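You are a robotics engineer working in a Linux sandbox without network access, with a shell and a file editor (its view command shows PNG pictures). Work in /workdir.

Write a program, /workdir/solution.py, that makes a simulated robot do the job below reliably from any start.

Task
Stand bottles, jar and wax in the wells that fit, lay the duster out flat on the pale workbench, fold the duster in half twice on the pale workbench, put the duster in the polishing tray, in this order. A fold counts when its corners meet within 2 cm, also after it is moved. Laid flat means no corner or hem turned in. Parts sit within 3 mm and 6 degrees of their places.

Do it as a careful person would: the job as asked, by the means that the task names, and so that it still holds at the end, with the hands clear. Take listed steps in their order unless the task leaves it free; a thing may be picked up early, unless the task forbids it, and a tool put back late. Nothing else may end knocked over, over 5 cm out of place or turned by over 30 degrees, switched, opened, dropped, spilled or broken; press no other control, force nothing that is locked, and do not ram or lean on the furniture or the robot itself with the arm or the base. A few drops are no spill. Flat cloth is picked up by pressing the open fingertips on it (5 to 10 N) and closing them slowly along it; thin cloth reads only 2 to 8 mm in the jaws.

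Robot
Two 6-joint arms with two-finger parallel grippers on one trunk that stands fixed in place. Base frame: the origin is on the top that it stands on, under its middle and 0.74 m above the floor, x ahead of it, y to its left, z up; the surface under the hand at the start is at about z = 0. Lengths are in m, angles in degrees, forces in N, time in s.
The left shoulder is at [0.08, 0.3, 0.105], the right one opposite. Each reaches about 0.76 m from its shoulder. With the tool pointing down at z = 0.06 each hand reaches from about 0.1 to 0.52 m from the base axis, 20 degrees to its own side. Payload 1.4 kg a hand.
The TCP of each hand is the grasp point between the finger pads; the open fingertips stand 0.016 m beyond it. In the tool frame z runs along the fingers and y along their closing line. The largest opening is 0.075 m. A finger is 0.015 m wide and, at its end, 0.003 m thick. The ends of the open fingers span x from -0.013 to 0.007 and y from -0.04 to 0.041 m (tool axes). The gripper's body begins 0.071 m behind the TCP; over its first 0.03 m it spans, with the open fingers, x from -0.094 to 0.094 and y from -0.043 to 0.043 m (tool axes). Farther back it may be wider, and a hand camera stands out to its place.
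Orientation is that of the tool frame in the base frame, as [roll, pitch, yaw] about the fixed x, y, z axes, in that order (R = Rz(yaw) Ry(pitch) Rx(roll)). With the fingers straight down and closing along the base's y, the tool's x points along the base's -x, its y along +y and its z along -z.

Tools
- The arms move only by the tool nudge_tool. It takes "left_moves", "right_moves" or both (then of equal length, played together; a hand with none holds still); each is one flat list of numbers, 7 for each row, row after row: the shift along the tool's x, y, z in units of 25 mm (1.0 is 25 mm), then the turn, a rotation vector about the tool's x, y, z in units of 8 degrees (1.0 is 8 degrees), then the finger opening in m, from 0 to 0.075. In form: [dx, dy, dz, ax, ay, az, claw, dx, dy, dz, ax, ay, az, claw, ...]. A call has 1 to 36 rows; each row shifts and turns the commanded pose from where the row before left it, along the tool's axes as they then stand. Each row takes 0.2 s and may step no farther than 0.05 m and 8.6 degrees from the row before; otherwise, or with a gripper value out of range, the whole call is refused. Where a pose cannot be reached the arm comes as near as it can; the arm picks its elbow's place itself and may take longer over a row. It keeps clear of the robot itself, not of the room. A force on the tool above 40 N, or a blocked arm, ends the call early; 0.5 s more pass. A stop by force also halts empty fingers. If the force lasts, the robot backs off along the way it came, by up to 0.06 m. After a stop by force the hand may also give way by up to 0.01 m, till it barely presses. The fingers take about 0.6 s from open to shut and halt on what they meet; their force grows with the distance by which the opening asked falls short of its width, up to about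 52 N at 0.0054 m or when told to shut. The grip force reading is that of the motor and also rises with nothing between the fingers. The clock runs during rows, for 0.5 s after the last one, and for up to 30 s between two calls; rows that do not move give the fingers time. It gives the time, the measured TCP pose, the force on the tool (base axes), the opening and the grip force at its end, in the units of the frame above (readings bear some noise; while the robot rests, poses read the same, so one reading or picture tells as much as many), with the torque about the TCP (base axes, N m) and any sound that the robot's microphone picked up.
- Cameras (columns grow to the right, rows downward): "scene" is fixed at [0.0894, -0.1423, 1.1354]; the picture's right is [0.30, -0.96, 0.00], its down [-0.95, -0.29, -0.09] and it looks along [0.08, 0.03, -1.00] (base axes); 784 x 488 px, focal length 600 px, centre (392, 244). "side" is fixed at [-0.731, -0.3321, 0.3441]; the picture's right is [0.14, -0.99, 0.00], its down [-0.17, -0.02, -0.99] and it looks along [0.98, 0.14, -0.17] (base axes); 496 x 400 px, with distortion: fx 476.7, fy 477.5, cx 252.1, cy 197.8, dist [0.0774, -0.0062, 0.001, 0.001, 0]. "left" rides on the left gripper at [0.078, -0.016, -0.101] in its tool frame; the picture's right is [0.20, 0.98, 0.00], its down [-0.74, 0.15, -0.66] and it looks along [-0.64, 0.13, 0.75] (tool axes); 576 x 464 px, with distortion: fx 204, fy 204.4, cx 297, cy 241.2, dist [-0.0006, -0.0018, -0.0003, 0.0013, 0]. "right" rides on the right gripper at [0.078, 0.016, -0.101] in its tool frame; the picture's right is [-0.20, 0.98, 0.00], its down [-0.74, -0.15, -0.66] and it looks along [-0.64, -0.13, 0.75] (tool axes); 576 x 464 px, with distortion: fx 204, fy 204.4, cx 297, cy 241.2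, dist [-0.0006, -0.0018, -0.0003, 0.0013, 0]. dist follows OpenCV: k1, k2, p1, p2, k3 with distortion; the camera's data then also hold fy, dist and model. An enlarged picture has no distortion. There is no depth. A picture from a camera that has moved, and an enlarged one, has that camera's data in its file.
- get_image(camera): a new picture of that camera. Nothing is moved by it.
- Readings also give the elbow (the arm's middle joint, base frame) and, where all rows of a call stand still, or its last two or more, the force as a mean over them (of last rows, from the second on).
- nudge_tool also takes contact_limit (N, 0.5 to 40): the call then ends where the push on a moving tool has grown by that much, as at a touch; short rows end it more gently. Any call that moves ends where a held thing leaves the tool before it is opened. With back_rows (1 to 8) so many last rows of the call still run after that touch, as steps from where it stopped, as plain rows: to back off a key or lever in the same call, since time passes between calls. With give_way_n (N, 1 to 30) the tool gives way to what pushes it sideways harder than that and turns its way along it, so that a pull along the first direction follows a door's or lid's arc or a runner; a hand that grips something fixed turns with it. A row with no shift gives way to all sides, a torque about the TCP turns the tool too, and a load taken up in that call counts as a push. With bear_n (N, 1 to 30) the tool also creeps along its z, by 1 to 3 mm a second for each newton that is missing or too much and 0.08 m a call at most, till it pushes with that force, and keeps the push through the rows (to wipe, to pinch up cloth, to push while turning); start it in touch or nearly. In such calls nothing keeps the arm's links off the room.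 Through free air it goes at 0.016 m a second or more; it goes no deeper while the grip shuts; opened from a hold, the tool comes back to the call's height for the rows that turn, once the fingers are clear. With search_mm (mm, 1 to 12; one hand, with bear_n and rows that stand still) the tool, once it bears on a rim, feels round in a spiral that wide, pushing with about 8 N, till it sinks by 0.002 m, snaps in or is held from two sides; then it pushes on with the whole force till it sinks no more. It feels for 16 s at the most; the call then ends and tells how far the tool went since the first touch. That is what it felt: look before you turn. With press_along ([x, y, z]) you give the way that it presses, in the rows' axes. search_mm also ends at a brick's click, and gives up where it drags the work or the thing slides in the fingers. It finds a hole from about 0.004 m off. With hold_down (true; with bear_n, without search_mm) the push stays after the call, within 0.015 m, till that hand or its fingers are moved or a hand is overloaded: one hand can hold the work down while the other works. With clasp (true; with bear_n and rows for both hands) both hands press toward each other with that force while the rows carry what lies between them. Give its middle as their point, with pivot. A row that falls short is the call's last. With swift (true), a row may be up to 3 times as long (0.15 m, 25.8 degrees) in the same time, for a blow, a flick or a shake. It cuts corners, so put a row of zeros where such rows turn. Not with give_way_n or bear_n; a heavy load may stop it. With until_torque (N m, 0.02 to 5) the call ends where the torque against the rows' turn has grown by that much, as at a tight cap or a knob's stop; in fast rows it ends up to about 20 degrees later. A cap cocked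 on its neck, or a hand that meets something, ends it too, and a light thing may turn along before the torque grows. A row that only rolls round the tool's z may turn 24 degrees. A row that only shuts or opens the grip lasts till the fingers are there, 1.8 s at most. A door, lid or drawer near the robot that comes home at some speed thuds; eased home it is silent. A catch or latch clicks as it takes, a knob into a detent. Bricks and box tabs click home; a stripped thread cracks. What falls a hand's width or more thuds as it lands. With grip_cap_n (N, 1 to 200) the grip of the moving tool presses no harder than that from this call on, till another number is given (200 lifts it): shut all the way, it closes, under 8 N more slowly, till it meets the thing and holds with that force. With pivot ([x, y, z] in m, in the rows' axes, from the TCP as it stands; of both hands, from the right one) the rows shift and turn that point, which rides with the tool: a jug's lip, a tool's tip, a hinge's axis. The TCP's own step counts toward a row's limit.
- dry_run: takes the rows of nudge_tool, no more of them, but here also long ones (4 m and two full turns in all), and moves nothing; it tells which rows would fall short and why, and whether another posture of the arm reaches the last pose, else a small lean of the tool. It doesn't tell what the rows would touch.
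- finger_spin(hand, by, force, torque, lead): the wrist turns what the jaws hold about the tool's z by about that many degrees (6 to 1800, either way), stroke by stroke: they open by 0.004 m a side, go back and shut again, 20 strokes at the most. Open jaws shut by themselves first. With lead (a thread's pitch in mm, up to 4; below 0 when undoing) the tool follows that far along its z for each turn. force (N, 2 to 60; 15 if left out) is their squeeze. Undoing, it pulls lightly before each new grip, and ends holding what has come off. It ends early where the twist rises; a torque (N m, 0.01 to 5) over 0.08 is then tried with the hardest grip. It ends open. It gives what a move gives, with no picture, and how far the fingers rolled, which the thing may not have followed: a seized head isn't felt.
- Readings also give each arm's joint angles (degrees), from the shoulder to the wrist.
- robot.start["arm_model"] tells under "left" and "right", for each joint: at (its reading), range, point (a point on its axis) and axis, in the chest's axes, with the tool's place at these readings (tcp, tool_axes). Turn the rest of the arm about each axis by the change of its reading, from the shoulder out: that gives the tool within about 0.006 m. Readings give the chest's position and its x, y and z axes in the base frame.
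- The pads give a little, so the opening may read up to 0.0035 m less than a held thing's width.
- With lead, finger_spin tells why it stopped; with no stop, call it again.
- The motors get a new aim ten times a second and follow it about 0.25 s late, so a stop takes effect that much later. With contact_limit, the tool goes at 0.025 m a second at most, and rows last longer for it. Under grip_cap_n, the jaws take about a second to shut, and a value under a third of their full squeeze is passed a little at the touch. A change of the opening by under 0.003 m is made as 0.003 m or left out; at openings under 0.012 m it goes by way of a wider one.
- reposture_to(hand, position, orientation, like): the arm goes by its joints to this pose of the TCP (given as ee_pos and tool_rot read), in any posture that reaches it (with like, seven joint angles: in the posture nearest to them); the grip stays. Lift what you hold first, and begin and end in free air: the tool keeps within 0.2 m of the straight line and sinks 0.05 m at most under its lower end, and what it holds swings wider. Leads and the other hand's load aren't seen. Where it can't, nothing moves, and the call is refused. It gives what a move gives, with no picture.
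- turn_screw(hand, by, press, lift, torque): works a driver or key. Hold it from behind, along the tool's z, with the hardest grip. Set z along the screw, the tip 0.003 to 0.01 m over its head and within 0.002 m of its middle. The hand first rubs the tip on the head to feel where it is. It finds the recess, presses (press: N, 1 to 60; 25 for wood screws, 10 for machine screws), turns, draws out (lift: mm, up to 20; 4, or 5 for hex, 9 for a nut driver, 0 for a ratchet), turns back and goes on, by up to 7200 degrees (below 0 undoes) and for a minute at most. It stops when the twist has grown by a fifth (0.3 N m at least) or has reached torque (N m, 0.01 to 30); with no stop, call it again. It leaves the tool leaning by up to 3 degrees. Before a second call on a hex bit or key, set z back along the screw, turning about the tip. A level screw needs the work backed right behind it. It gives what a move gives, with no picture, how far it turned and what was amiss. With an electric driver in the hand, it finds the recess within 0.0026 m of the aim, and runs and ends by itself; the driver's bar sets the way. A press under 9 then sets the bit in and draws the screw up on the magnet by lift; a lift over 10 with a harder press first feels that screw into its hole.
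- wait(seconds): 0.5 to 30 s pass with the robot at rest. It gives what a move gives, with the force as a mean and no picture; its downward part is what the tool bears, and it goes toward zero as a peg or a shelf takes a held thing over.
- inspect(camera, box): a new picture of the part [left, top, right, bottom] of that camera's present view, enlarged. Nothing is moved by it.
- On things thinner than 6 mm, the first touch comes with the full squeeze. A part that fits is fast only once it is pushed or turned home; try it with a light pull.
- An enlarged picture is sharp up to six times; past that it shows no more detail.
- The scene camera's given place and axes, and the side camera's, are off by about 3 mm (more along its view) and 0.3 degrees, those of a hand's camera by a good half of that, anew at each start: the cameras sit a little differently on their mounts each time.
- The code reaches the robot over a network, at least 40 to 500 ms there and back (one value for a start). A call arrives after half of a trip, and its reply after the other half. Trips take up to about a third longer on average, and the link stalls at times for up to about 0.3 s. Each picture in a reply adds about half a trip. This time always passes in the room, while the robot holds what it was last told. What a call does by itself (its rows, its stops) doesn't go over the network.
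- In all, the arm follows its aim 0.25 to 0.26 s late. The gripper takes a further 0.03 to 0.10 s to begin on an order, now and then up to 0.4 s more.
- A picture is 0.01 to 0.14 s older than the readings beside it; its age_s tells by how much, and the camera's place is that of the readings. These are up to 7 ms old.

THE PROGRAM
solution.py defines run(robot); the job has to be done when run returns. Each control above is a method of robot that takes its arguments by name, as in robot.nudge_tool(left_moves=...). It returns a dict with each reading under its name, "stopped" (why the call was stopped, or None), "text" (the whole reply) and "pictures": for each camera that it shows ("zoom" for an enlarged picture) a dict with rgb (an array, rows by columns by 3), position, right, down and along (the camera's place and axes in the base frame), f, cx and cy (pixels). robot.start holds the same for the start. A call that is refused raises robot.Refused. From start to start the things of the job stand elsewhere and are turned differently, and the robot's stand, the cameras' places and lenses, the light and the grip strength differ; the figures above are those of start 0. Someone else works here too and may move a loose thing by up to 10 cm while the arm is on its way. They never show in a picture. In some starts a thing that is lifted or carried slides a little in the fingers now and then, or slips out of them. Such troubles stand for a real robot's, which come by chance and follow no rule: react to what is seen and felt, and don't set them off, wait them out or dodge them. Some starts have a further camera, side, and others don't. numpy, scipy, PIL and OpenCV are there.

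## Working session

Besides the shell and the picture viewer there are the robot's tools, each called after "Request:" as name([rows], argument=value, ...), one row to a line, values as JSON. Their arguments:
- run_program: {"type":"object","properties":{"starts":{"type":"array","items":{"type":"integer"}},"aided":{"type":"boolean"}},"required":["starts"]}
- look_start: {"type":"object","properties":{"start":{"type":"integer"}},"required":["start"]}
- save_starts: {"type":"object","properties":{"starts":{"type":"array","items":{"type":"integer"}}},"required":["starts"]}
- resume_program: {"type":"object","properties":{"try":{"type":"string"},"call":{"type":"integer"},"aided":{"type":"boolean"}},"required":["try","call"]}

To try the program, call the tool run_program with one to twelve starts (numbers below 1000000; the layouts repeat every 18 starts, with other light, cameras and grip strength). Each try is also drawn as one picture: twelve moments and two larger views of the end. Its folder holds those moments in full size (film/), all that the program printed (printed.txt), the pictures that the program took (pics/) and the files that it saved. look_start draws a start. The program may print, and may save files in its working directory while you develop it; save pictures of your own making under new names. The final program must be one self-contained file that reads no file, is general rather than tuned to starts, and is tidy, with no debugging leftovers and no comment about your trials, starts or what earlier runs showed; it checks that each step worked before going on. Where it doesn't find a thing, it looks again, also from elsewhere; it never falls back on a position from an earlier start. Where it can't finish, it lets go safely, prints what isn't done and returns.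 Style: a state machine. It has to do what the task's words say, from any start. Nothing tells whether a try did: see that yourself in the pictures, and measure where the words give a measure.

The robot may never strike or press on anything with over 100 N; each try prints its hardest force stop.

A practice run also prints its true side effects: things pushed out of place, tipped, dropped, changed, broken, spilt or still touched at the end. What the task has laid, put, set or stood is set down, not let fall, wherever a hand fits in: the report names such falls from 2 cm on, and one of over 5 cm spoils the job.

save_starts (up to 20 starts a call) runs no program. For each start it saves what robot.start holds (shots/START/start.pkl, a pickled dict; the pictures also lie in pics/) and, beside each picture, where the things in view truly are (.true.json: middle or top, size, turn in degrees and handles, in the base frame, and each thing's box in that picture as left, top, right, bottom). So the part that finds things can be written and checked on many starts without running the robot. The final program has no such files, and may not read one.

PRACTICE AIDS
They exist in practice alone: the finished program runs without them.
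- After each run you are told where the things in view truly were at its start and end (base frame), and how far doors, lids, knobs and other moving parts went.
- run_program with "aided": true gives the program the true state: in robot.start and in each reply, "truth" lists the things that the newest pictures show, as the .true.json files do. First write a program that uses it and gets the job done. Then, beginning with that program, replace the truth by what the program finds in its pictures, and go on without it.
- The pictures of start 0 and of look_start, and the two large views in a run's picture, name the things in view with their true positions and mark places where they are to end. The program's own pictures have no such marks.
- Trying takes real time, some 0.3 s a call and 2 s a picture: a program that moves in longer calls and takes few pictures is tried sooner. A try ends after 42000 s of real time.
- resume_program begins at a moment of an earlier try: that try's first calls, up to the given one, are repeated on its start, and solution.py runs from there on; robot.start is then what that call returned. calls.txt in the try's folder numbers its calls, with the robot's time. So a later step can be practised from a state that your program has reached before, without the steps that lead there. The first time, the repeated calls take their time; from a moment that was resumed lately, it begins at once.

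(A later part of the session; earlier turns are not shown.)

```bash
cd /workdir; cat parts/85_fold.py
```

```text
# ------------------------------------------- folding the duster and putting it away

HALF, TWO_LAYERS = SIDE / 2, 0.0015
STRIP_X, STRIP_END, FOLD_EDGE_Y = 0.215, (0.345, 0.07), 0.05
SCOOP_TILT, BITE_TILT, SCOOP_WIDTH, SCOOP_DEPTH, HEM_INSET = 69, 60, 0.04, 0.021, 0.013
RIDGE_DEPTH, RIDGE_LEAN, SCOOP_INSET, JAMMED = 0.067, 44, 0.006, 0.005
FOLD_DEPTH, WIPING = 0.028, 0.019
ROLLING, STEADY, DRAWING, FREE, FIXED = (3, 4, 14), (2, 6, 4), (2, 6, 10), (10, 10, 10), (0.01, 0.01, 0.01)


def is_flat(outline):
    return outline.share > 0.92 and Sheet(outline).fits(SIDE, SIDE, 0.012, 0.012, 0.009)


def is_strip(outline, rumpled=0.0):
    return Sheet(outline).fits(SIDE, HALF, 0.012 + rumpled, 0.007 + rumpled / 4, 0.009 + rumpled / 2)


def is_packet(outline):
    return Sheet(outline).fits(HALF, HALF, 0.022, 0.012, 0.016)


class End:
    """The side of the folded duster that lies toward the tray: its corners, and the ways along it and into the cloth."""

    def __init__(self, outline, side, corners=None):
        corners = Sheet(outline).corners if corners is None else np.array(corners)
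        self.inner, self.outer = sorted(corners[np.argsort(side * corners[:, 1])[:2]], key=lambda corner: corner[0])
        self.outline, self.along = outline, unit(self.outer - self.inner)
        self.yaw = heading(self.along)
        self.inward = side * toward(self.yaw + 90)

    def wall(self):
        """Points of the upright plane through the end, near the outer corner: by their inset, then by their height."""
        feet = self.outer - np.arange(-0.012, 0.1, 0.0005)[:, None] * self.along
        return np.dstack(np.broadcast_arrays(feet[:, :1], feet[:, 1:], np.arange(-0.028, 0.04, 0.0005)))

    def tunnel(self, cam):
        """What a hand picture shows of a tunnel near the outer corner: the place of its mouth, that corner, and its height."""
        wall = self.wall()
        heights, yellow = wall[0, :, 2], tints(sample(cam["rgb"], project(cam, wall)), 1.0)[2]
        wood, weave = np.median(yellow[:10]), np.median(yellow[-80:, -30:])
        cloth = ndimage.binary_opening(yellow - np.minimum.accumulate(yellow, 1) > (weave - wood) / 4, np.ones((3, 1)))
        span = np.flatnonzero(cloth[:, heights < 0.03].any(1) & (yellow > (weave + wood) / 2).any(1))
        if len(span) < 100:
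            return self.outer, self.outer, 0.0
        edge = ndimage.uniform_filter1d(ndimage.median_filter(heights[cloth[span].argmax(1)], 7), 11)
        sides = np.array([np.minimum.accumulate(edge), np.minimum.accumulate(edge[::-1])[::-1]])
        clear = edge - sides.max(0)
        k = int(np.median(np.flatnonzero(clear >= 0.6 * clear.max())))
        level, places = sides[:, k].min(), wall[span[[k, 0]], 0, :2]
        return *(places + (level - 0.001) * (places - cam["position"][:2]) / (cam["position"][2] - level)), clear.max()

    def floor(self, tip):
        """Points of the bench below a raised corner and before it: by their inset, then by their way back."""
        insets, back = np.meshgrid(np.arange(0, 0.05, 0.0005), np.arange(0.008, 0.06, 0.0005), indexing="ij")
        return vec(tip[:2], 0.002) - insets[..., None] * vec(self.along, 0) - back[..., None] * vec(self.inward, 0)

    def layer_left(self, cam, tip):
        """Whether a hand picture shows cloth on the bench below the raised corner."""
        yellow = tints(sample(cam["rgb"], project(cam, self.floor(tip))), 1.0)[2]
        return (yellow[:32, :20] > np.percentile(yellow[:, -20:], 85) + 0.08).mean() > 0.3


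class Wish:
    """Where a hand's fingertips are to be, and the tool axes liked there.

    Give tells how readily the hand turns away from these: about the vertical, the closing line and the tool's x.
    """

    def __init__(self, arm, place, R, width=0.0, give=ROLLING):
        self.arm, self.place, self.R, self.width, self.give = arm, place, R, width, np.array(give, float)

    def pitched(self, angle):
        """The turns that swing the fingertips outward by about that angle."""
        turn = self.R.T @ vec(toward(self.arm.bearing(self.place) - 90), 0) * angle
        return vec(0, turn[1], turn[0]) / self.give * (self.give > 1)

    def pose(self, turns):
        a, b, c = turns * self.give
        R = rot_z(a) @ self.R @ rot_y(b) @ rot_x(c)
        return self.place - R @ FINGERTIP, R


def grant(room, stations):
    """For each station's wishes, the nearest poses that the arms can take side by side."""
    def lacks(wishes, turns):
        parts, balls = [], []
        for wish, own in zip(wishes, turns.reshape(-1, 3)):
            q = wish.arm.joints_for(*wish.pose(own))
            gap = room.clearance(wish.arm, q, wish.width, touching=True, others=False)
            parts += [6 - np.minimum(q - JOINT_LOW, JOINT_HIGH - q), 7 - 1000 * gap]
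            balls.append(wish.arm.spheres(q, wish.width))
        return np.maximum(vec(*parts, 32 - 1000 * ball_gap(*balls) if len(balls) == 2 else 0), 0)

    def best(wishes, firsts):
        fits = [least_squares(lambda x: vec(x - 5, 3 * lacks(wishes, x - 5)), first + 5, max_nfev=60, xtol=1e-4, ftol=1e-3)
                for first in firsts]
        return min(fits, key=lambda fit: fit.cost).x - 5

    course, turns, random = [], None, np.random.default_rng(0)
    for wishes in stations:
        if turns is not None:
            turns = best(wishes, [turns])
        if turns is None or lacks(wishes, turns).max() > 1:
            turns = best(wishes, [vec(*(wish.pitched(angle) for wish in wishes)) + random.normal(0, 1, 3 * len(wishes))
                                  for angle in range(0, 81, 8)])
        if lacks(wishes, turns).max() > 3:
            raise Setback(f"the hands cannot get to {np.round(wishes[0].place, 2)}")
        course.append([wish.pose(own) for wish, own in zip(wishes, turns.reshape(-1, 3))])
    return course


class Folder:
    """Folds the duster by lifting it along the line of the fold and laying it down, and draws it into the tray."""

    def __init__(self, hands):
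        self.hands, self.room, self.rig = hands, hands.room, hands.rig
        self.side = self.room.open_side
        self.near, self.far = self.rig.arms[::self.side]
        self.ridges = itertools.cycle(((0.014, 0.053), (0.016, 0.05), (0.012, 0.051)))

    def fold_sheet(self, outline):
        """The first fold: it leaves a strip that lies across the robot's front with its open edge away."""
        hands, arms = self.hands, self.rig.arms
        right, left = Sheet(outline).ends(vec(0, 1))
        along = unit(left - right)
        spots = outline.on_check_line(left - 0.015 * along, -along), outline.on_check_line(right + 0.015 * along, along)
        turn, span = heading(spots[0] - spots[1]) - 90, dist(*spots) + 0.004
        pinches = hands.together(*(hands.pinches(arm, spot, turn - 90 * arm.side, PINCH) for arm, spot in zip(arms, spots)))
        if pinches is None:
            raise Setback("the middles of the duster's sides are out of reach")
        hands.take(pinches)
        hands.carry(arms, [bar(np.mean(spots, 0), 0.19, span, (-90, 90), turn)], 0.02)
        stations = (0.29, 0.19), (0.3, 0.16), (0.12, 0.07), (0.05, 0.025), (0, 0.008)
        hands.carry(arms, [bar(vec(STRIP_X + x, 0.025 * self.side), z, span, (-90, 90)) for x, z in stations])
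        hands.let_go(arms, 0.02)

    def come_over(self, pinch):
        """Bring a hand over its spot, from the side if the other already holds the cloth and has to tilt away."""
        arm, other = pinch.arm, self.rig.other(pinch.arm)
        approach, neighbour = [(0, 0.065)], []
        if other.holding:
            place = vec(other.tip()[:2], 0.02)
            aside = grant(self.room, [[Wish(other, place, other.aimed()[1]),
                                       Wish(arm, vec(pinch.spot, 0.012), pinch.R, pinch.width, FIXED)]])[0][0]
            other.follow([aside], step=0.015)
            other.settle(*aside)
            approach, neighbour = [(0, 0.05), (0.03, 0.07), (0.08, 0.09)], [Wish(other, place, aside[1], give=FIXED)]
        wishes = [Wish(arm, vec(pinch.spot + [0, arm.side * y], z), pinch.R, pinch.width, FREE) for y, z in approach]
        first, *rest = [poses[0] for poses in grant(self.room, [[wish, *neighbour] for wish in wishes])[::-1]]
        self.room.travel(arm, arm.joints_for(*first), pinch.width)
        if rest and arm.follow(rest, step=0.015):
            raise Setback(f"the {arm.name} hand met something on its way")

    def hem_pinch(self, end, place):
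        return self.hands.hem_pinch(self.near, end.outline, place, end.inward, end.yaw, 2)

    def grip_hem(self, pinch):
        arm = pinch.arm
        if arm.follow([pinch.pose(0.02)], step=0.015):
            raise Setback("the fingers met something on their way down")
        arm.settle(*pinch.pose(0.02))
        arm.follow([pinch.pose(0.009)], step=0.008)
        self.hands.gather([pinch])

    def raise_ridge(self, end):
        """Stroke the open edge inward so that both layers stand up in a ridge, and hold that, leaning away from the end."""
        inset, width = next(self.ridges)
        spot = end.outline.edge_from(end.outer + RIDGE_DEPTH * end.inward, -end.along) - (inset + OPEN / 2) * end.along
        pinches = [Pinch(self.near, spot, end.yaw - 90 * self.side, lean, OPEN, -OPEN / 2 * end.along) for lean in np.linspace(0, RIDGE_LEAN, 9)]
        self.hands.come_down(pinches[:1])
        self.hands.stroke(pinches[:1], closing(OPEN, width, 0.0033, 2), 8)
        self.pin([(pinch, width) for pinch in pinches])
        return pinches[-1]

    def pin(self, steps):
        """Keep bearing on the cloth while a hand goes through these pinches and openings, and afterwards."""
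        (pinches, widths), arm = zip(*steps, *steps[-1:] * 2), steps[0][0].arm
        (p, R), rock = arm.aimed(), 0.004 * np.sin(np.radians([pinch.lean for pinch in pinches]))
        heights = (p + R @ FINGERTIP)[2] + rock - rock[0]
        path = [arm.joints_for(*pinch.pose(z, 1 - width / OPEN)) for pinch, z, width in zip(pinches, heights, widths)]
        arm.play(path, widths, bear_n=6, press_along=downward(pinches), hold_down=True)
        arm.holding = True

    def smooth_ridge(self, pinch):
        self.pin([(pinch, width) for width in np.linspace(pinch.arm.width, OPEN, 8)])

    def unpin(self, pinch):
        pinch.arm.follow([pinch.pose(z) for z in (0.03, 0.08)], step=0.015)
        pinch.arm.holding = False

    def spatula(self, end, place, depth, z, width=SCOOP_WIDTH, tilt=SCOOP_TILT):
        """The tilted pose whose lower fingertip lies at a height, so deep in the cloth from a place on its end."""
        R = upright(end.yaw) @ rot_x(-tilt * self.side)
        return vec(place + depth * end.inward, z) + np.sign(R[2, 1]) * R[:, 1] * width / 2 - R @ FINGERTIP, R

    def face(self, end, place):
        self.room.travel(self.far, self.far.joints_for(*self.spatula(end, place, -0.035, 0.03, tilt=BITE_TILT)), SCOOP_WIDTH)

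    def stoop(self, end, place):
        """Bring the tilted hand's lower fingertip down to the bench, just short of the cloth."""
        low = self.spatula(end, place, -0.014, 0.0035)
        self.far.follow([self.spatula(end, place, -0.02, 0.014, tilt=BITE_TILT), low], step=0.012)
        self.far.settle(*low)

    def scoop(self, end):
        """Slip a finger under a ridge, smooth that again, slide the finger out to the open corner, and take both layers there."""
        arm, ridge = self.far, self.raise_ridge(end)
        self.face(end, end.outer + 0.01 * end.along)
        mouth, corner, height = end.tunnel(hand_close_up(self.rig, arm, end.wall().reshape(-1, 3)))
        if height < 0.007:
            self.smooth_ridge(ridge)
            self.unpin(ridge)
            raise Setback("the corner's two layers did not stand up")
        self.stoop(end, mouth)
        arm.follow([self.spatula(end, mouth, 0.012, 0.0035)], step=0.006)
        self.smooth_ridge(ridge)
        place = corner + ((end.outer - corner) @ end.along - SCOOP_INSET - 0.006) * end.along
        arm.follow([self.spatula(end, place, SCOOP_DEPTH, 0.005)], step=0.004)
        self.mark("in")
        self.bite(end, place, SCOOP_DEPTH)
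        self.unpin(ridge)
        arm.follow([self.spatula(end, place, SCOOP_DEPTH, 0.03, 0, BITE_TILT)], step=0.01, grip_cap_n=200)
        arm.holding = True
        self.mark("shut")
        tip = arm.tip()
        if arm.reading("width") <= TWO_LAYERS or end.layer_left(hand_close_up(self.rig, arm, end.floor(tip).reshape(-1, 3)), tip):
            self.put_back(end, place, SCOOP_DEPTH)
            raise Setback("the fingers did not get both layers")

    def bite(self, end, place, depth):
        """Close the tilted hand on its lower finger."""
        arm, widths = self.far, vec(np.arange(SCOOP_WIDTH - 0.005, 0.0125, -0.005), 0, 0, 0)
        tilts = np.interp(widths, (0.01, SCOOP_WIDTH), (BITE_TILT, SCOOP_TILT))
        arm.play([arm.joints_for(*self.spatula(end, place, depth, 0.006 + 0.17 * (SCOOP_WIDTH - width), width, tilt))
                  for width, tilt in zip(widths, tilts)], widths)
        arm.hold(rows=2, grip_cap_n=40)

    def put_back(self, end, place, depth):
        """Lay down what the tilted hand holds, and draw its finger out."""
        arm = self.far
        arm.follow([self.spatula(end, place, depth, 0.008, 0, BITE_TILT)], step=0.01)
        arm.follow([self.spatula(end, place, depth, 0.005, 0.02, BITE_TILT)] * 3, width=0.02)
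        arm.follow([self.spatula(end, place, *at, 0.02, BITE_TILT) for at in ((-0.02, 0.005), (-0.03, 0.05))], step=0.01)
        arm.holding = False

    def mark(self, tag):
        pass

    def release(self, arms, course):
        """Open the fingers a little while moving on, so that they wipe the held edge flat."""
        paths = lines(arms, course, 0.006, 7.5)
        self.rig.play(arms, paths, np.minimum(0.013 + 0.01 * np.arange(len(paths[0])), WIPING))
        for arm in arms:
            arm.holding = False

    def holding_end(self, grips, stations):
        """The poses of both hands for stations of the held end of the strip.

        A grip is how far from the open corner a hand holds the cloth, along the end and into the strip. A station
        is the place of that corner, the end's heading, the slope down which the cloth runs, the opening, and the hands' rolls.
        """
        def wish(arm, corner, yaw, slope, width, rolls):
            inset, depth = grips[arm]
            run = vec(np.cos(np.radians(slope)) * self.side * toward(yaw + 90), -np.sin(np.radians(slope)))
            return Wish(arm, corner - vec(inset * toward(yaw), 0) + depth * run, upright(yaw) @ rot_x(self.side * rolls[arm is self.far]),
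                        width, STEADY if arm is self.far else ROLLING)

        return grant(self.room, [[wish(arm, *station) for arm in self.rig.arms] for station in stations])

    def lying_corner(self, expected, inward, views):
        """A corner of the strip that opens toward a heading, the heading of the strip's end there, and the outline that shows it.

        A view is an arm, for its hand camera, or None for the scene camera.
        """
        low, high = expected - [0.1, 0.13], expected + [0.08, 0.13]
        for arm in views:
            cam = hand_picture(self.rig, arm) if arm else self.rig.close_up("scene", self.rig.scene, patch(low, high))
            outline = outline_in(self.room, cam, low, high)
            for tip in outline.tips() if outline else ():
                if dist(tip.place, expected) < 0.05 and abs(wrap(tip.inward - inward)) < 25:
                    flanks = [outline.rim[(tip.index + way * np.arange(5, 55)) % len(outline.rim)] for way in (1, -1)]
                    edge = min(flanks, key=lambda flank: flank[:, 0].std())
                    return tip.place, wrap(heading(np.linalg.svd(edge - edge.mean(0))[2][1]), 180), outline
        return expected, 0.0, None

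    def take_end(self, end):
        """Take the strip's end by both corners; gives that end as it then lies, and where on it the hands hold."""
        self.scoop(end)
        self.come_over(self.hem_pinch(end, end.inner + HEM_INSET * end.along))
        inner, _, outline = self.lying_corner(end.inner, end.yaw + 45 * self.side, (self.near, None))
        if outline is None:
            raise Setback("the strip's closed corner is not to be seen")
        depth = SCOOP_DEPTH + 0.002
        end = End(outline, self.side, [inner, self.far.tip()[:2] + SCOOP_INSET * end.along - depth * end.inward])
        hem = self.hem_pinch(end, inner + HEM_INSET * end.along)
        self.grip_hem(hem)
        if self.near.reading("width") > JAMMED:
            self.hands.undo([hem])
            raise Setback("the hem rolled up in the fingers")
        return end, {self.far: (SCOOP_INSET, depth), self.near: ((end.outer - hem.end) @ end.along + 0.003, HEM_DEPTH)}

    def fold_strip(self, outline):
        """The second fold: draw one end of the strip up toward the tray, and lay it back on the other end."""
        hands, arms, side = self.hands, self.rig.arms, self.side
        end, grips = self.take_end(End(outline, side))
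        (x, y), top = end.outer, -0.19 * side
        lift = self.holding_end(grips, [(vec(x, y + (top - y) * share, z), end.yaw * (1 - share), slope, 0, rolls) for share, z, slope, rolls in (
            (0.02, 0.04, 15, (0, -55)), (0.2, 0.08, 30, (10, -45)), (0.5, 0.13, 40, (20, -35)), (0.8, 0.165, 50, (30, -20)), (1, 0.18, 55, (40, -10)))])
        hands.run(arms, lines(arms, lift + lift[-1:] * 2, 0.015, 7.5))
        self.mark("raised")
        corner, yaw, _ = self.lying_corner(vec(x, top + 0.26 * side), -135 * side, (None, self.far))
        ahead = side * toward(yaw + 90)
        lay = [(0.004 - z, z, 90, 0) for z in (0.176, 0.135, 0.095, 0.058)] + [(-0.008, 0.027, 150, 0), (0, 0.012, 180, 0)]
        leave = [(run, z, 180, WIPING) for run, z in ((0.011, 0.012), (0.045, 0.01), (0.06, 0.055))]
        course = self.holding_end(grips, [(vec(corner + run * ahead, z), yaw, slope, width, (45, 0)) for run, z, slope, width in lay + leave])
        hands.run(arms, lines(arms, course[:-3], 0.011, 7.5))
        self.release(arms, course[-3:])

    def align(self, outline, anchor, goal, yaw, lead):
        """Slide the folded duster under one hand until it lies square with a point of it at a goal; tells whether it had to.

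        The hand presses up to a lead ahead of the middle, so that it draws the cloth more than it pushes it.
        """
        skew = End(outline, self.side).yaw
        if abs(goal - anchor).max() < 0.015 and abs(skew) < 6:
            return False
        spot = outline.middle + [0, np.clip(0.4 * (goal - anchor)[1], -lead, lead)]
        way = goal + rot_z(-skew)[:2, :2] @ (spot - anchor) - spot
        pinch = next(self.hands.pinches(self.near, spot, yaw + skew, OPEN, way, -skew), None)
        if pinch is None:
            raise Setback("the folded duster is out of reach")
        self.hands.push([pinch])
        return True

    def align_strip(self, outline):
        return self.align(outline, End(outline, self.side).outer, vec(STRIP_END) * [1, self.side], -90 * self.side, 0.07)

    def align_packet(self, outline):
        """Bring the packet's fold beside the tray's free floor."""
        goal = vec(self.room.tray.to_base(vec(FREE_FLOOR, 0))[0], FOLD_EDGE_Y * self.side)
        return self.align(outline, Sheet(outline).ends(vec(0, self.side))[0], goal, 0, 0.0)

    def take_fold(self, fold, middle):
        """Stand the packet's fold up by its closed corner, let it fall on the other hand's finger, and take it by its faces."""
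        near, far = self.near, self.far
        hem = self.hem_pinch(fold, fold.inner + 0.018 * fold.along)
        up, *leave = grant(self.room, [[Wish(near, vec(hem.end - back * fold.along - out * fold.inward, z), attitude(fold.yaw, 21), WIPING, STEADY)]
                                       for back, out, z in ((0, 0, 0.027), (0.03, 0.02, 0.027), (0.06, 0.01, 0.06), (0.05, -0.04, 0.1))])
        self.come_over(hem)
        self.grip_hem(hem)
        self.hands.run([near], lines([near], [up], 0.01, 7.5))
        self.face(fold, middle)
        self.stoop(fold, middle)
        far.follow([self.spatula(fold, middle, FOLD_DEPTH, 0.005)], step=0.008)
        self.mark("in")
        self.release([near], leave)
        self.bite(fold, middle, FOLD_DEPTH)
        far.hold(grip_cap_n=200)
        far.holding = True
        self.mark("shut")
        if far.reading("width") <= TWO_LAYERS:
            self.put_back(fold, middle, FOLD_DEPTH)
            raise Setback("the fingers did not get the fold")

    def draw_into_tray(self, outline):
        """Take the packet by its fold, draw it over the rim, and lay it on the tray's floor."""
        arm, side, fold = self.far, self.side, End(outline, self.side)
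        middle = outline.edge_from((fold.inner + fold.outer) / 2 + 0.01 * fold.along, fold.inward)
        x, y = self.room.tray.to_base(vec(FREE_FLOOR, 0))[:2] * [1, side] + [0.01, 0]
        draw = [(0.2, 0.065, -45), (0.12, 0.075, -38), (0.03, 0.07, -22), (-0.022, 0.05, -10), (-0.045, 0.03, -5), (-0.052, 0.02, -5)]
        leave = [(-0.06, 0.045, -5), (-0.062, 0.09, -5)]
        first = Wish(arm, vec(middle + 0.02 * fold.inward, 0.045), upright(fold.yaw) @ rot_x(-55 * side), 0, DRAWING)
        course = grant(self.room, [[first]] + [[Wish(arm, vec(x, (y + run) * side, z), upright(0) @ rot_x(roll * side), 0.035, DRAWING)]
                                               for run, z, roll in draw + leave])
        self.take_fold(fold, middle)
        self.hands.run([arm], lines([arm], course[:-2], 0.015, 7.5))
        self.mark("drawn")
        arm.hold(0.035, 3)
        arm.holding = False
        self.rig.follow([arm], course[-2:], step=0.015)
```

```bash
cd /workdir; cat parts/40_room.py; cat dev/w.py
```

```text
# ------------------------------------------------------------------- the room

RAISED = [(-35, 75, 60), (-10, 70, 70), (-25, 105, 70), (-10, 35, 65), (20, 45, 70), (-25, 55, 65)]
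BACK_LIMIT, FRONT_LIMIT, SIDE_LIMIT, CLUTTER_TOP, OVERHEAD = -0.17, 0.72, 0.43, 0.28, 0.9


def yellower_than_wood(rgb, bench):
    """How much yellower each cell is than the wood among the bench's cells: cloth is more so, grey things are less."""
    yellow, wood = tints(rgb, 0.7)[2], 0.3
    for window in (0.2, 0.1):
        wood = np.median(np.append(yellow[bench & (abs(yellow - wood) < window)], wood))
    return yellow - wood


def prism_gap(level_gap, z, top):
    return np.hypot(level_gap, np.maximum(z - top, 0))


def ball_gap(ours, theirs):
    return float((np.linalg.norm(ours[0][:, None] - theirs[0], axis=2) - ours[1][:, None] - theirs[1]).min())


class Room:
    """What the arms must keep clear of, and the ways round it."""

    def __init__(self, rig, tray):
        self.rig, self.tray = rig, tray
        self.grid = Grid([-0.25, -1.0], [0.8, 1.0], 0.005)
        self.bare, self.overseen = np.zeros((2, *self.grid.shape), bool)
        self.clutter_gap = np.ones(self.grid.shape)
        self.front, self.open_side = FRONT_LIMIT, 0

    def survey(self, cam):
        """Note what a picture shows of the bench: its bare parts, its front edge and the clutter at its sides."""
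        rgb, seen = self.grid.picture(cam)
        x, y = np.moveaxis(self.grid.places(), -1, 0)
        seen &= np.hypot(x - cam["position"][0], y - cam["position"][1]) < 2.2 * cam["position"][2]
        bench = seen & (self.bare if self.bare.any() else x < 0.45)
        if bench.sum() < 1000:
            return
        bare = ndimage.binary_opening(seen & (yellower_than_wood(rgb, bench) > -0.085), iterations=2)
        overhead = cam["position"][2] > OVERHEAD
        self.overseen |= seen & overhead
        self.bare |= bare & (overhead | ~self.overseen | (abs(y) > SIDE_LIMIT))
        shares = self.bare[:, abs(y[0]) < SIDE_LIMIT].mean(1)
        self.front = float(x[(x[:, 0] > 0.4) & (shares < 0.3) | (x[:, 0] > FRONT_LIMIT), 0][0]) - 0.012
        clutter = ~self.bare & (abs(y) > SIDE_LIMIT + 0.07) & (x < self.front - 0.03)
        self.clutter_gap = ndimage.distance_transform_edt(~ndimage.binary_opening(clutter)) * self.grid.cell

    def clearance(self, arm, q, width=OPEN, touching=False, spare=None, others=True):
        """Least gap between an arm and its surroundings; touching fingers may be at bench or tray."""
        centres, radii = arm.spheres(q, width)
        x, y, z = centres.T
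        low = np.minimum(z, prism_gap(self.tray.gap(centres), z, RIM_TOP))
        low[:4] += touching
        gaps = [low, x - BACK_LIMIT, FRONT_LIMIT - x, np.hypot(x, y) - 0.045,
                prism_gap(self.grid.read(self.clutter_gap, centres), z, CLUTTER_TOP)]
        gaps += [SIDE_LIMIT - side * y for side in (1, -1) if side != self.open_side]
        gaps += [prism_gap(np.maximum(np.hypot(x - t.foot[0], y - t.foot[1]) - t.radius, 0), z, t.foot[2] + t.height)
                 for t in self.tray.containers if t.foot is not None and t is not spare]
        for other in self.rig.arms:
            mount = prism_gap(np.maximum(np.hypot(x - other.axis[0], y - other.axis[1]) - 0.05, 0), z, 0.14)
            plate = np.linalg.norm(np.maximum(abs(centres[:, :2] - other.axis[:2]) - [0.04, 0.1], 0), axis=1)
            gaps += [np.minimum(mount, prism_gap(plate, z, 0.02)) + (np.arange(len(z)) > 19)]
            if others and other is not arm:
                theirs, sizes = other.resting_spheres()
                gaps.append((np.linalg.norm(centres[:, None] - theirs, axis=2) - sizes).min(1) - 0.02)
        wrist_ahead = (chain(arm.axis, q)[2][3] - arm.axis)[:2] @ toward(q[0])
        return float(min((np.min(gaps, 0) - radii).min(), wrist_ahead - 0.005))

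    def route(self, arm, goal, margin):
        """A joint path to the goal that keeps its distance, by way of raised postures if need be."""
        if not arm.fell_short:
            arm.aim = arm.motor_pose()
        start = arm.motor_joints(arm.aim)
        margin = min(margin, *(self.clearance(arm, q, arm.width) - 0.004 for q in (start, goal)))
        leaving, arriving = ([vec(q[0], *posture, 0, q[5]) for posture in RAISED] for q in (start, goal))
        ahead = [vec(bearing, *posture, 0, 0) for bearing in (-20 * arm.side, 0) for posture in RAISED]
        ways = [[]] + [[q] for q in leaving + arriving + ahead] + [[a, b] for a in leaving for b in arriving]
        ways += [[a, b, c] for a, c in zip(leaving, arriving) for b in ahead]
        ways += [[arm.joints_for(*arm.raised(0.06)), *way] for way in ways[:25]]
        legs = {}

        def leg(a, b):
            key = a.tobytes() + b.tobytes()
            if key not in legs:
                path = arm.sweep(a, b)
                legs[key] = path if all(self.clearance(arm, q, arm.width) >= margin for q in path) else None
            return legs[key]

        for stops in sorted(([start, *way, goal] for way in ways), key=lambda s: abs(np.diff(s, axis=0))[:, :5].sum()):
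            if all(leg(a, b) for a, b in zip(stops, stops[1:])):
                return [q for a, b in zip(stops, stops[1:]) for q in leg(a, b)]
        return None

    def travel(self, arm, goal, width=None):
        self.make_way(arm, [goal])
        path = self.route(arm, goal, 0.02 if arm.calibrated else 0.04)
        if path is None:
            raise Setback(f"no free way for the {arm.name} arm")
        if arm.play(path, width):
            raise Setback(f"the {arm.name} arm met something on its way")

    def make_way(self, arm, path, gap=0.05):
        """Send the other arm off if it stands near a path of this one."""
        other = self.rig.other(arm)
        taken = [np.concatenate(part) for part in zip(*(arm.spheres(q, OPEN) for q in path))]
        if ball_gap(taken, other.resting_spheres()) < gap and not other.holding:
            self.stand_aside(other, lambda q: max(gap + 0.03 - ball_gap(taken, other.spheres(q, OPEN)), 0))

    def hidden(self, arm, q, points):
        """Which points the arm hides from the scene camera."""
        centres, radii = arm.spheres(q, arm.width)
        eye = self.rig.scene["position"]
        rays = (points - eye) / np.linalg.norm(points - eye, axis=1, keepdims=True)
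        return (np.linalg.norm(np.cross(rays[:, None], centres - eye), axis=2) < radii + 0.02).any(1)

    def clear_view(self, points):
        """Take the arms out of the scene camera's view of the points; one that is hemmed in waits for the other."""
        waiting = sorted(self.rig.arms, key=lambda arm: arm.tip()[2])
        for arm in waiting:
            if self.hidden(arm, arm.motor_joints(arm.aim), points).any() or arm.tip()[2] < 0.15:
                if not self.stand_aside(arm, lambda q: self.hidden(arm, q, points).mean()) and len(waiting) == 2:
                    self.make_way(arm, [arm.motor_joints()], 0.1)
                    waiting.append(arm)

    def stand_aside(self, arm, cost):
        """Raise an arm to the posture of least cost that it can get to; tells whether there was one."""
        now = arm.motor_joints(arm.aim)
        spots = [vec(arm.side * bearing, *posture, 0, 0) for bearing in range(-50, 111, 10) for posture in RAISED]
        spots = [q for q in spots if self.clearance(arm, q) > 0.03 and arm.side * arm.true_pose(q)[0][1] > 0.12]
        for q in sorted(spots, key=lambda q: cost(q) + abs(q - now).sum() / 20000)[:15]:
            path = self.route(arm, q, 0.02 if arm.calibrated else 0.04)
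            if abs(q - now).max() < 1 or (path and not arm.play(path)):
                return True
        return False

    def arm_mask(self, cam):
        """Where the arms show in a picture of the scene camera."""
        mask = np.zeros(cam["rgb"].shape[:2], np.uint8)
        for arm in self.rig.arms:
            centres, radii = arm.resting_spheres()
            sizes = cam["f"] * (radii + 0.006) / ((centres - cam["position"]) @ cam["along"])
            for pixel, size in zip(project(cam, centres), sizes):
                cv2.circle(mask, tuple(int(v) for v in pixel), int(size), 1, -1)
        return mask


# ---------------------------------------------------------------- calibration

def hand_camera_at(arm, q):
    """The hand camera as it would stand at joint angles q."""
    p, R = arm.true_pose(q)
    return carried(arm.camera, R, p)


def hand_picture(rig, arm):
    arm.hold()
    return arm.true_camera(rig.picture(arm.name), arm.motor_joints())


def hand_close_up(rig, arm, points):
    """An enlarged picture of the points by a hand's camera."""
    arm.hold()
    q = arm.motor_joints()
    return arm.true_camera(rig.close_up(arm.name, hand_camera_at(arm, q), points, 12), q)


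def in_hand_view(cam, points):
    """Which points show in a hand picture beside and above the fingers."""
    pixels = project(cam, points)
    size = np.array(cam["rgb"].shape[1::-1])
    u, v = (pixels / size).T
    return in_picture(cam, pixels, 10) & ((v < 0.46) | ((abs(u - 0.5) > 0.27) & (v < 0.62)))


def look_at(room, arm, points):
    """A picture of the points by a hand camera, from where it sees most of them and steeply."""
    random, views = np.random.default_rng(0), []
    for q in random.uniform([-110, -40, 30, 0, -70, -100], [110, 50, 120, 78, 70, 100], (3000, 6)):
        cam = hand_camera_at(arm, q)
        steepness = unit(cam["position"] - points.mean(0))[2]
        views.append((in_hand_view(cam, points).mean() + 0.5 * steepness, q))
    for _, q in sorted(views, key=lambda view: -view[0]):
        if arm.true_pose(q)[0][2] > 0.15 and room.clearance(arm, q, others=False) > 0.04:
            room.make_way(arm, [q])
            if room.route(arm, q, 0.02):
                room.travel(arm, q, OPEN)
                cam = hand_picture(room.rig, arm)
                room.survey(cam)
                return cam
    raise Setback(f"the {arm.name} hand has nowhere to look from")


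def tray_views(room, arm, count):
    """Postures, as unlike each other as can be, from which the hand camera sees the tray well."""
    tray, random = room.tray, np.random.default_rng(0)
    wells = np.array([tray.well(thing) for thing in tray.containers])
    views = []
    for _ in range(6000):
        p = vec(random.uniform(0.1, 0.55), arm.side * random.uniform(-0.12, 0.38), random.uniform(0.11, 0.22))
        bearing = arm.bearing(p)
        R = leaning(bearing + random.uniform(-110, 110), random.uniform(0, 40), bearing + random.uniform(-50, 50))
        q = arm.joints_for(p, R)
        if slack(q) < 4:
            continue
        cam = hand_camera_at(arm, q)
        if (in_hand_view(cam, wells).sum() >= 3 and in_hand_view(cam, tray.outline()).sum() >= 2
                and dist(cam["position"], vec(tray.middle, 0)) < 0.42 and room.clearance(arm, q, others=False) > 0.045):
            views.append((dist(cam["position"], wells.mean(0)), q))
    views = [q for _, q in sorted(views, key=lambda v: v[0])[:max(len(views) // 2, 3 * count)]]
    chosen = views[:1]
    while len(chosen) < min(count, len(views)):
        chosen.append(max(views, key=lambda q: min(dist(q, other) for other in chosen)))
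    order = chosen[:1]
    while len(order) < len(chosen):
        order.append(min((q for q in chosen if not any(q is o for o in order)), key=lambda q: dist(q, order[-1])))
    return order


def sight_tray(room, arm):
    """Locate the hand camera by the tray, and learn from that."""
    cam, q = room.rig.picture(arm.name), arm.motor_joints()
    unsure = len(arm.sightings) < 3
    spread = vec([12] * 3, [3] * 3) if unsure else vec([5] * 3, [1.2] * 3)
    seen, covariance, agreement = room.tray.locate_camera(arm.true_camera(cam, q), arm.pose()[0] + 0.1 * UP,
                                                          spread, unsure)
    if agreement > 0.5:
        arm.learn(cam, q, seen, covariance)
        room.survey(seen)


def calibrate(room, arm):
    """Show the tray to the hand camera from several postures and fit the arm's errors."""
    arm.sightings, arm.errors = [], 0 * arm.errors
    for q in tray_views(room, arm, 9):
        room.make_way(arm, [q])
        if room.route(arm, q, 0.04):
            room.travel(arm, q, OPEN)
            arm.hold()
            sight_tray(room, arm)
    misfit = abs(arm.misfit(arm.errors))[len(arm.errors):]
    if len(arm.sightings) < 5 or np.median(misfit) > 1.5:
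        raise Setback(f"the {arm.name} arm could not be calibrated")
    arm.calibrated = True

"""dev wrapper round the real program: logs, overlays, checkpoints"""
from h import *
import core
from core import *
import traceback
class G: redo=0; rec=None; job=None; t0=time.time(); stop=None; minutes=1e9
def log(*a):
    with open('log.txt','a') as f: print(G.rec.n if G.rec else '',*a,file=f)
def mm(a): return str(np.rint(1000*np.asarray(a,float)).astype(int).tolist()).replace(' ','')
def corners():
    d=G.rec.truth.get('duster',{}); return np.array(d.get('own_corners',np.zeros((4,3))))
def gaps():
    C=corners(); return [int(1000*dist(C[i],C[j])) for i,j in itertools.combinations(range(4),2)]
class QuietRec(Rec):
    def __getattr__(s,name):
        if name.startswith('__'): raise AttributeError(name)
        def call(**k):
            rep=getattr(s.r,name)(**k); s.n+=1; s.note(rep); s.last=rep
            if s.save and name in('get_image','inspect'):
                c=list(rep['pictures'].values())[0]; f=f"v{s.n:04d}_{k['camera']}{'z' if name=='inspect' else ''}"
                cv2.imwrite(f+'.png',c['rgb'][...,::-1])
                json.dump({**{a:(b.tolist() if hasattr(b,'tolist') else b) for a,b in c.items() if a!='rgb'},'truth':rep.get('truth'),'r':s.readings},open(f+'.json','w'))
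            if name in('nudge_tool','wait'):
                odd=[l for l in rep['text'].split('\n') if l.strip() and not l.startswith(('clock','left_','right_','chest','left joints','right joints','stops so far'))]
                odd=[l for l in odd if 'hardest press' not in l]
                if odd: log('   !',' | '.join(odd)[:260])
                s.readings={a:b for a,b in rep.items() if a.startswith(('left','right'))}
            return rep
        return call
def wrap_fn(owner,name,after=None,before=None):
    f=getattr(owner,name)
    def g(*a,**k):
        if before: before(*a,**k)
        r=f(*a,**k)
        if after: after(r,*a,**k)
        return r
    g.__name__=name; setattr(owner,name,g)
def overlay(o,*a,**k):
    d=G.rec.truth.get('duster',{}); g=o.grid; im=o.rgb[::-1,::-1,::-1].copy()
    def uv(q): i=g.index(q); return (int(g.shape[1]-1-i[1]),int(g.shape[0]-1-i[0]))
    for k,q in enumerate(d.get('own_corners',[])): cv2.circle(im,uv(q),3,(255,0,0),1); cv2.putText(im,str(k),uv(q),0,0.5,(255,0,0),1)
    for t in o.tips(): cv2.line(im,uv(t.place),uv(t.place+0.02*toward(t.inward)),(0,0,255),1)
    try: s=Sheet(o); fit=f'{mm(s.lengths)} stray {1000*s.stray:.0f} {mm(s.corner_gaps)} whole {int(s.whole)}'
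    except Exception as e: fit=repr(e)
    G.last=(f'o{G.rec.n:04d}.png',im,uv); cv2.imwrite(G.last[0],im)
    log('see',mm(corners()),d.get('lies_open'),'top',d.get('top_z'),'share %.2f'%o.share,fit,gaps())
def note_take(H,P,*a,**k):
    C=corners(); log('take',*['HEM']*bool(P[0].step),[(p.arm.name[0],mm(p.spot),int(p.yaw),p.lean,'c%d:%d'%(np.linalg.norm(C[:,:2]-p.spot,axis=1).argmin(),1000*np.linalg.norm(C[:,:2]-p.spot,axis=1).min())) for p in P])
    if hasattr(G,'last'):
        f,im,uv=G.last
        for p in P:
            a,b=(uv(p.spot+k*p.width/2*toward(p.yaw+90)) for k in(1,-1)); cv2.line(im,a,b,(0,150,0) if p.arm.side>0 else (150,0,150),2)
        cv2.imwrite(f,im)
def install():
    wrap_fn(core,'see_duster',overlay)
    wrap_fn(Hands,'take',lambda r,H,P,*a,**k:log('  widths',[p.arm.reading('width') for p in P]),note_take)
    wrap_fn(Spreader,'lay_outward',before=lambda s,p:log('  outward span %.3f turn %d'%(p.span,p.turn)))
    wrap_fn(Spreader,'lay_inward',before=lambda s,p,*g:log('  inward',*g,'span %.3f turn %d'%(p.span,p.turn)))
    wrap_fn(Errand,'run',before=lambda e:log('errand',e.thing.name,e.arm.name,e.lean,np.round(e.yaws),len(e.stops)))
    wrap_fn(Errand,'insert',lambda r,e:log('  insert',r,mm(e.arm.pose()[0]-e.pose(e.room.tray.well(e.thing),0)[0]),e.arm.reading('width')))
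    wrap_fn(Container,'fit_top',lambda r,t,cam,l,top:log('  top',mm(r[0]-top[:2]),'%.2f'%r[1]) if cam['position'][2]<0.5 else 0)
    wrap_fn(core,'find_containers',lambda r,room:log('wells',[mm((t.foot-room.tray.well(t))[:2]) for t in room.tray.containers],mm(room.tray.middle),'%.0f'%room.tray.yaw))
    wrap_fn(core,'slide_tray',lambda r,room,g,*a:log('slid',mm(room.tray.middle),'%.0f'%room.tray.yaw,'front %.3f'%room.front))
    def peek(tag):
        def f(r,F,*a,**k):
            rig=F.rig; at=np.mean([a.tip() for a in rig.arms if a.tip()[2]<0.25 and (a.holding or a is F.far)] or [F.far.tip()],0)
            pts=np.array([vec(at[:2]+[a*.13,b*.13],z) for a in(-1,1) for b in(-1,1) for z in(0,at[2]+0.03)])
            if 'side' in G.rec.start['pictures']: rig.close_up('side',G.rec.start['pictures']['side'],pts)
            else: rig.close_up('scene',rig.scene,pts)
            log(' ',tag,[a.reading('width') for a in rig.arms],[mm(a.tip()) for a in rig.arms],mm(corners()),gaps())
        return f
    wrap_fn(Folder,'grip_hem',peek('hem'))
    def mark(F,tag):
        if tag in('before','in','traced','shut'):
            F.far.hold(); G.rec.inspect(camera=F.far.name,box=[180,110,420,290]); C=corners(); k=np.argsort(np.linalg.norm(C-F.far.tip(),axis=1))[:2]
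            log('   ',tag,[float(a.reading('width')) for a in F.rig.arms],mm(F.far.tip()),mm(C),'tool',mm((C[k]-F.far.tip())@F.far.pose()[1]),'d',mm(dist(*C[k])),max(gaps()))
            if tag in('before','shut') and 'side' in G.rec.start['pictures']: F.rig.close_up('side',G.rec.start['pictures']['side'],np.array([vec(F.far.tip()[:2]+[a*.06,F.side*b],z) for a in(-1,1) for b in(-.03,.15) for z in(0,.06)]))
        else: peek(tag)(0,F)
    Folder.mark=mark
    wrap_fn(End,'tunnel',lambda r,e,cam:log('  tunnel',mm(r[0]),'corner',mm(r[1]),'h',mm(r[2]),'outer',mm(e.outer),mm(corners())))
    wrap_fn(Folder,'lying_corner',lambda r,F,e,*a:log('  lying',r[2] is not None,mm(r[0]),'%.1f'%r[1],'expected',mm(e),mm(corners())))
    wrap_fn(Folder,'release',peek('released'),lambda F,*a:peek('laid')(0,F))
    wrap_fn(Hands,'push',before=lambda H,P:log('push',[(mm(p.spot),mm(p.drift[:2]),p.yaw,p.lean) for p in P]))
    wrap_fn(Spreader,'wipe',before=lambda s,p:log('wipe',p.arm.name[0],mm(p.spot),mm(p.end),int(p.yaw),p.lean))
    wrap_fn(Hands,'undo',before=lambda H,P:log('  undo',[float(p.arm.reading('width')) for p in P]))
    wrap_fn(Hands,'clamp',before=lambda H,P,l:log('  stroked',[float(p.arm.reading('width')) for p in P],[mm(p.arm.tip()) for p in P]))
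    wrap_fn(Spreader,'toss',before=lambda *a:log('toss'))
    for name in STATES:
        def make(name,f=getattr(Job,name)):
            def g(job):
                G.job=job; rec=job.rig.robot; job.rig.robot=None
                pickle.dump((job,name,rec.n,rec.truth),open(f'ck{rec.n:04d}.pkl','wb')); job.rig.robot=rec
                log('==',name,'t=%.0f wall %.0f cpu %.0f'%(rec.clock,time.time()-G.t0,time.process_time()))
                if name==G.stop or time.time()-G.t0>60*G.minutes and name in('spread_duster','park_tray','fetch_duster','stand_containers'): return 'done'
                if name=='return_tray' and time.time()-G.t0<60*G.redo:
                    t=job.tray; o=see_duster(job.room,t.outline().min(0)[:2],t.outline().max(0)[:2],level=FLOOR+0.004); log('redo'); return 'fetch_duster'
                try: return f(job)
                except Exception as e:
                    log('  XX',repr(e),'<',' < '.join(fr.name for fr in traceback.extract_tb(e.__traceback__)[::-1] if fr.name!='g')); raise
            g.__name__=name; return g
        setattr(Job,name,make(name))
def fresh(robot,stop=None,minutes=1e9,redo=0,**limits):
    G.minutes=minutes; G.redo=redo
    for k,v in limits.items(): STATES[k]=(v,STATES[k][1])
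    G.rec=QuietRec(robot); G.stop=stop; install(); core.run(G.rec); log('end')
def load_job(robot,run,n):
    job,name,n,tr=pickle.load(open(f'/workdir/runs/{run}/ck{n:04d}.pkl','rb')); G.rec=job.rig.robot=QuietRec(robot,n); G.rec.truth=tr; G.job=job
    return job,name
def go(job,state,stop=None,**limits):
    """the program's own loop from a state on"""
    G.stop=stop; entered=dict.fromkeys(STATES,0)
    while state!='done':
        entered[state]+=1
        if entered[state]>limits.get(state,STATES[state][0]): log('limit',state); break
        try: state=getattr(job,state)()
        except (Setback,G.rec.r.Refused) as t: job.let_go()
    log('end')
```

```bash
cd /workdir; cat dev/sq.py; python3 dev/sq.py 143 18,19,20,21,22,23,25,26,28,32,40,48 2>/dev/null | cut -c1-900; ls runs | grep ^143
```

```text
"""compact sequence of the cloth stages"""
import sys,re
run=sys.argv[1]
for s in sys.argv[2].split(','):
    out=[]; last=None
    for l in open(f'/workdir/runs/{run}_start{s}/log.txt'):
        m=re.match(r'(\d+) see (\S+) (\S+) top (\S+) share (\S+) (\S+) stray (\d+) \S+ whole (\d) (.*)',l)
        if m:
            C=eval(m[2]); g=eval(m[9]); t=f"{m[1]}:{m[5][1:] if m[5][0]=='0' else m[5]}"
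            if float(m[5])>0.9: t+=f"{m[6]}s{m[7]}z{max(c[2] for c in C)}"
            elif state in('fold_again',): t+=f"{m[6]}s{m[7]}g{sorted(g)[:2]}".replace(' ','')
            elif state in('bring_tray','stow_duster','return_tray'): t+=f"{m[6]}s{m[7]}g{max(g)}"
            if m[8]=='0': t+='(part)'
            if t.split(':',1)[1]!=last: out.append(t)
            last=t.split(':',1)[1]
        m=re.match(r'\d+ == (\w+)',l)
        if m:
            state=m[1]
            if state not in('spread_duster','stand_containers','survey','calibrate'): out.append('<'+state.split('_')[0]+('2' if state=='fold_again' else '')+'>')
        m=re.match(r'\d+ +(inward|outward) (True|False)? ?span (\S+)',l)
        if m: out.append({'True':'G','False':'i',None:'O'}[m[2]]+m[3][2:4])
        if re.match(r'\d+ take HEM',l): out.append('h')
        if re.match(r'\d+ toss',l): out.append('T')
        if re.match(r'\d+ wipe',l): out.append('W')
        m=re.search(r"XX \w+\('(.*?)'\)",l)
        if m and state!='stand_containers': out.append('X('+' '.join(m[1].split()[1:4])+')')
    print('##',s,' '.join(out))
## 18 <park> <fetch> 220:.17 T 236:.26 X(pinch took no) 255:.29 G32 283:.40 i29 307:.82 G27 332:.79 O30 353:.66 h G33 376:.97[355,351,347,346]s14z1 W 387:.97[355,351,347,346]s15z1 W 396:.97[355,351,347,346]s14z1 W 407:.97[355,351,347,346]s15z1 W 420:.97[355,351,347,346]s13z1 G32 445:.98[354,354,347,352]s13z1 W 457:.98[354,354,346,352]s13z1 W 469:.98[354,354,347,352]s13z1 G33 494:.98[354,354,346,352]s14z1 W 510:.98[354,354,346,352]s13z1 W 521:.98[354,354,346,352]s14z1 O30 543:.74 h G32 569:.96[343,352,350,350]s12z4 W W 593:.96[344,352,349,350]s12z4 G28 619:.92[328,352,359,321]s15z1 G26 643:.88 O34 666:.72 h G29 691:.90 O33 711:.62 h G31 735:.71 O33 755:.62 h G31 777:.97[352,346,353,348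]s9z3 W 786:.97[352,346,353,349]s8z2 <fold> 787:.97[351,346,353,349]s7z2 <check> 804:.50 <fold2> 815:.50[357,177,354,174]s5g[2,10] <fold2> 826:.50[355,178,352,173]s5g[3,10] <stow> 876:.25[188,181,179,167]s6g
## 19 <park> <fetch> 265:.23 T 281:.21 i18 305:.41 i23 328:.64 G26 362:.80 G28 399:.81 G30 433:.94[347,322,352,363]s15z7 W W W 464:.91[331,324,351,355]s10z5 G33 500:.98[350,348,353,354]s7z5 <fold> 501:.98[350,348,353,354]s8z5 <check> 517:.49 <fold2> 529:.49[173,349,177,356]s3g[2,9] <fold2> 540:.49[173,350,178,349]s6g[2,8] <fold2> 548:.49[173,348,178,350]s4g[2,9] <fold2> 558:.49[172,348,178,351]s4g[2,9] <fold2> 567:.49[173,347,177,351]s5g[2,9] <fold2> 577:.49[172,347,177,352]s4g[2,9] <fold2> <fold2> <fold2> <fold2> <fold2> 629:.49[172,346,177,351]s4g[2,9] <fold2> 640:.49[173,345,176,352]s3g[2,9] <fold2> 649:.49[173,345,176,351]s5g[2,8] <fold2> 658:.49[173,345,176,351]s4g[2,9] <fold2> 667:.49[173,346,177,351]s4g[2,9] <fold2> 678:.49[173,346,176,351]s4g[2,9] <fold2> 687:.49[173,346,177,351]s4g[2,9] <fold2> 698:.49[173,346,176,351]s4g[2,9] <fold2> 706:.48[174,345,176,350]s5g[3,9] <fold2> 723
## 20 <park> <fetch> 196:.26 T 214:.23 G37 248:.42 X(pinch took no) 264:.44 i25 287:.56 i29 311:.85 G35 341:.53 G26 368:.75 G29 395:.98[353,349,349,350]s6z2 <fold> <check> 413:.50 <fold2> 425:.49[173,352,178,356]s7g[4,6] <fold2> 434:.49[172,351,179,351]s8g[4,6] <stow> 486:.25[177,175,177,178]s7g10 <stow> 496:.25[174,175,179,178]s7g10 <return> <fetch> 530:.24 T i24 i15 596:.43 i30 621:.44 i26 643:.86 O34 668:.63(part) h G33 696:.51 X(pinch took no) 717:.95[352,350,348,337]s8z10 G30
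## 21 <park> <fetch> 252:.11 T 268:.31 i13 293:.56 G29 319:.93[338,355,354,327]s10z2 O31 341:.74 h G33 366:.96[349,351,352,339]s10z2 W 375:.96[348,349,352,341]s9z2 W O34 407:.74 h G32 432:.97[353,349,352,346]s8z6 <fold> <check> 451:.49 <fold2> 463:.49[173,354,176,356]s5g[4,12] <fold2> 473:.49[173,352,178,354]s6g[4,11] <fold2> 491:.50[176,352,175,356]s4g[3,9] <fold2> 505:.49[175,355,175,355]s4g[3,7] <fold2> 515:.49[173,349,178,356]s4g[3,7] <fold2> 532:.50[177,353,175,355]s5g[3,8] <stow> 584:.25[177,181,175,174]s7g199 <stow> 595:.25[173,177,181,174]s8g198 <return> <fetch> 630:.23 T 647:.19 i24 673:.35 i27 694:.81 O33 713:.72 h G33
143_start18
143_start19
143_start20
143_start21
143_start23
143_start25
143_start26
143_start28
143_start32
143_start35
143_start40
143_start48
```

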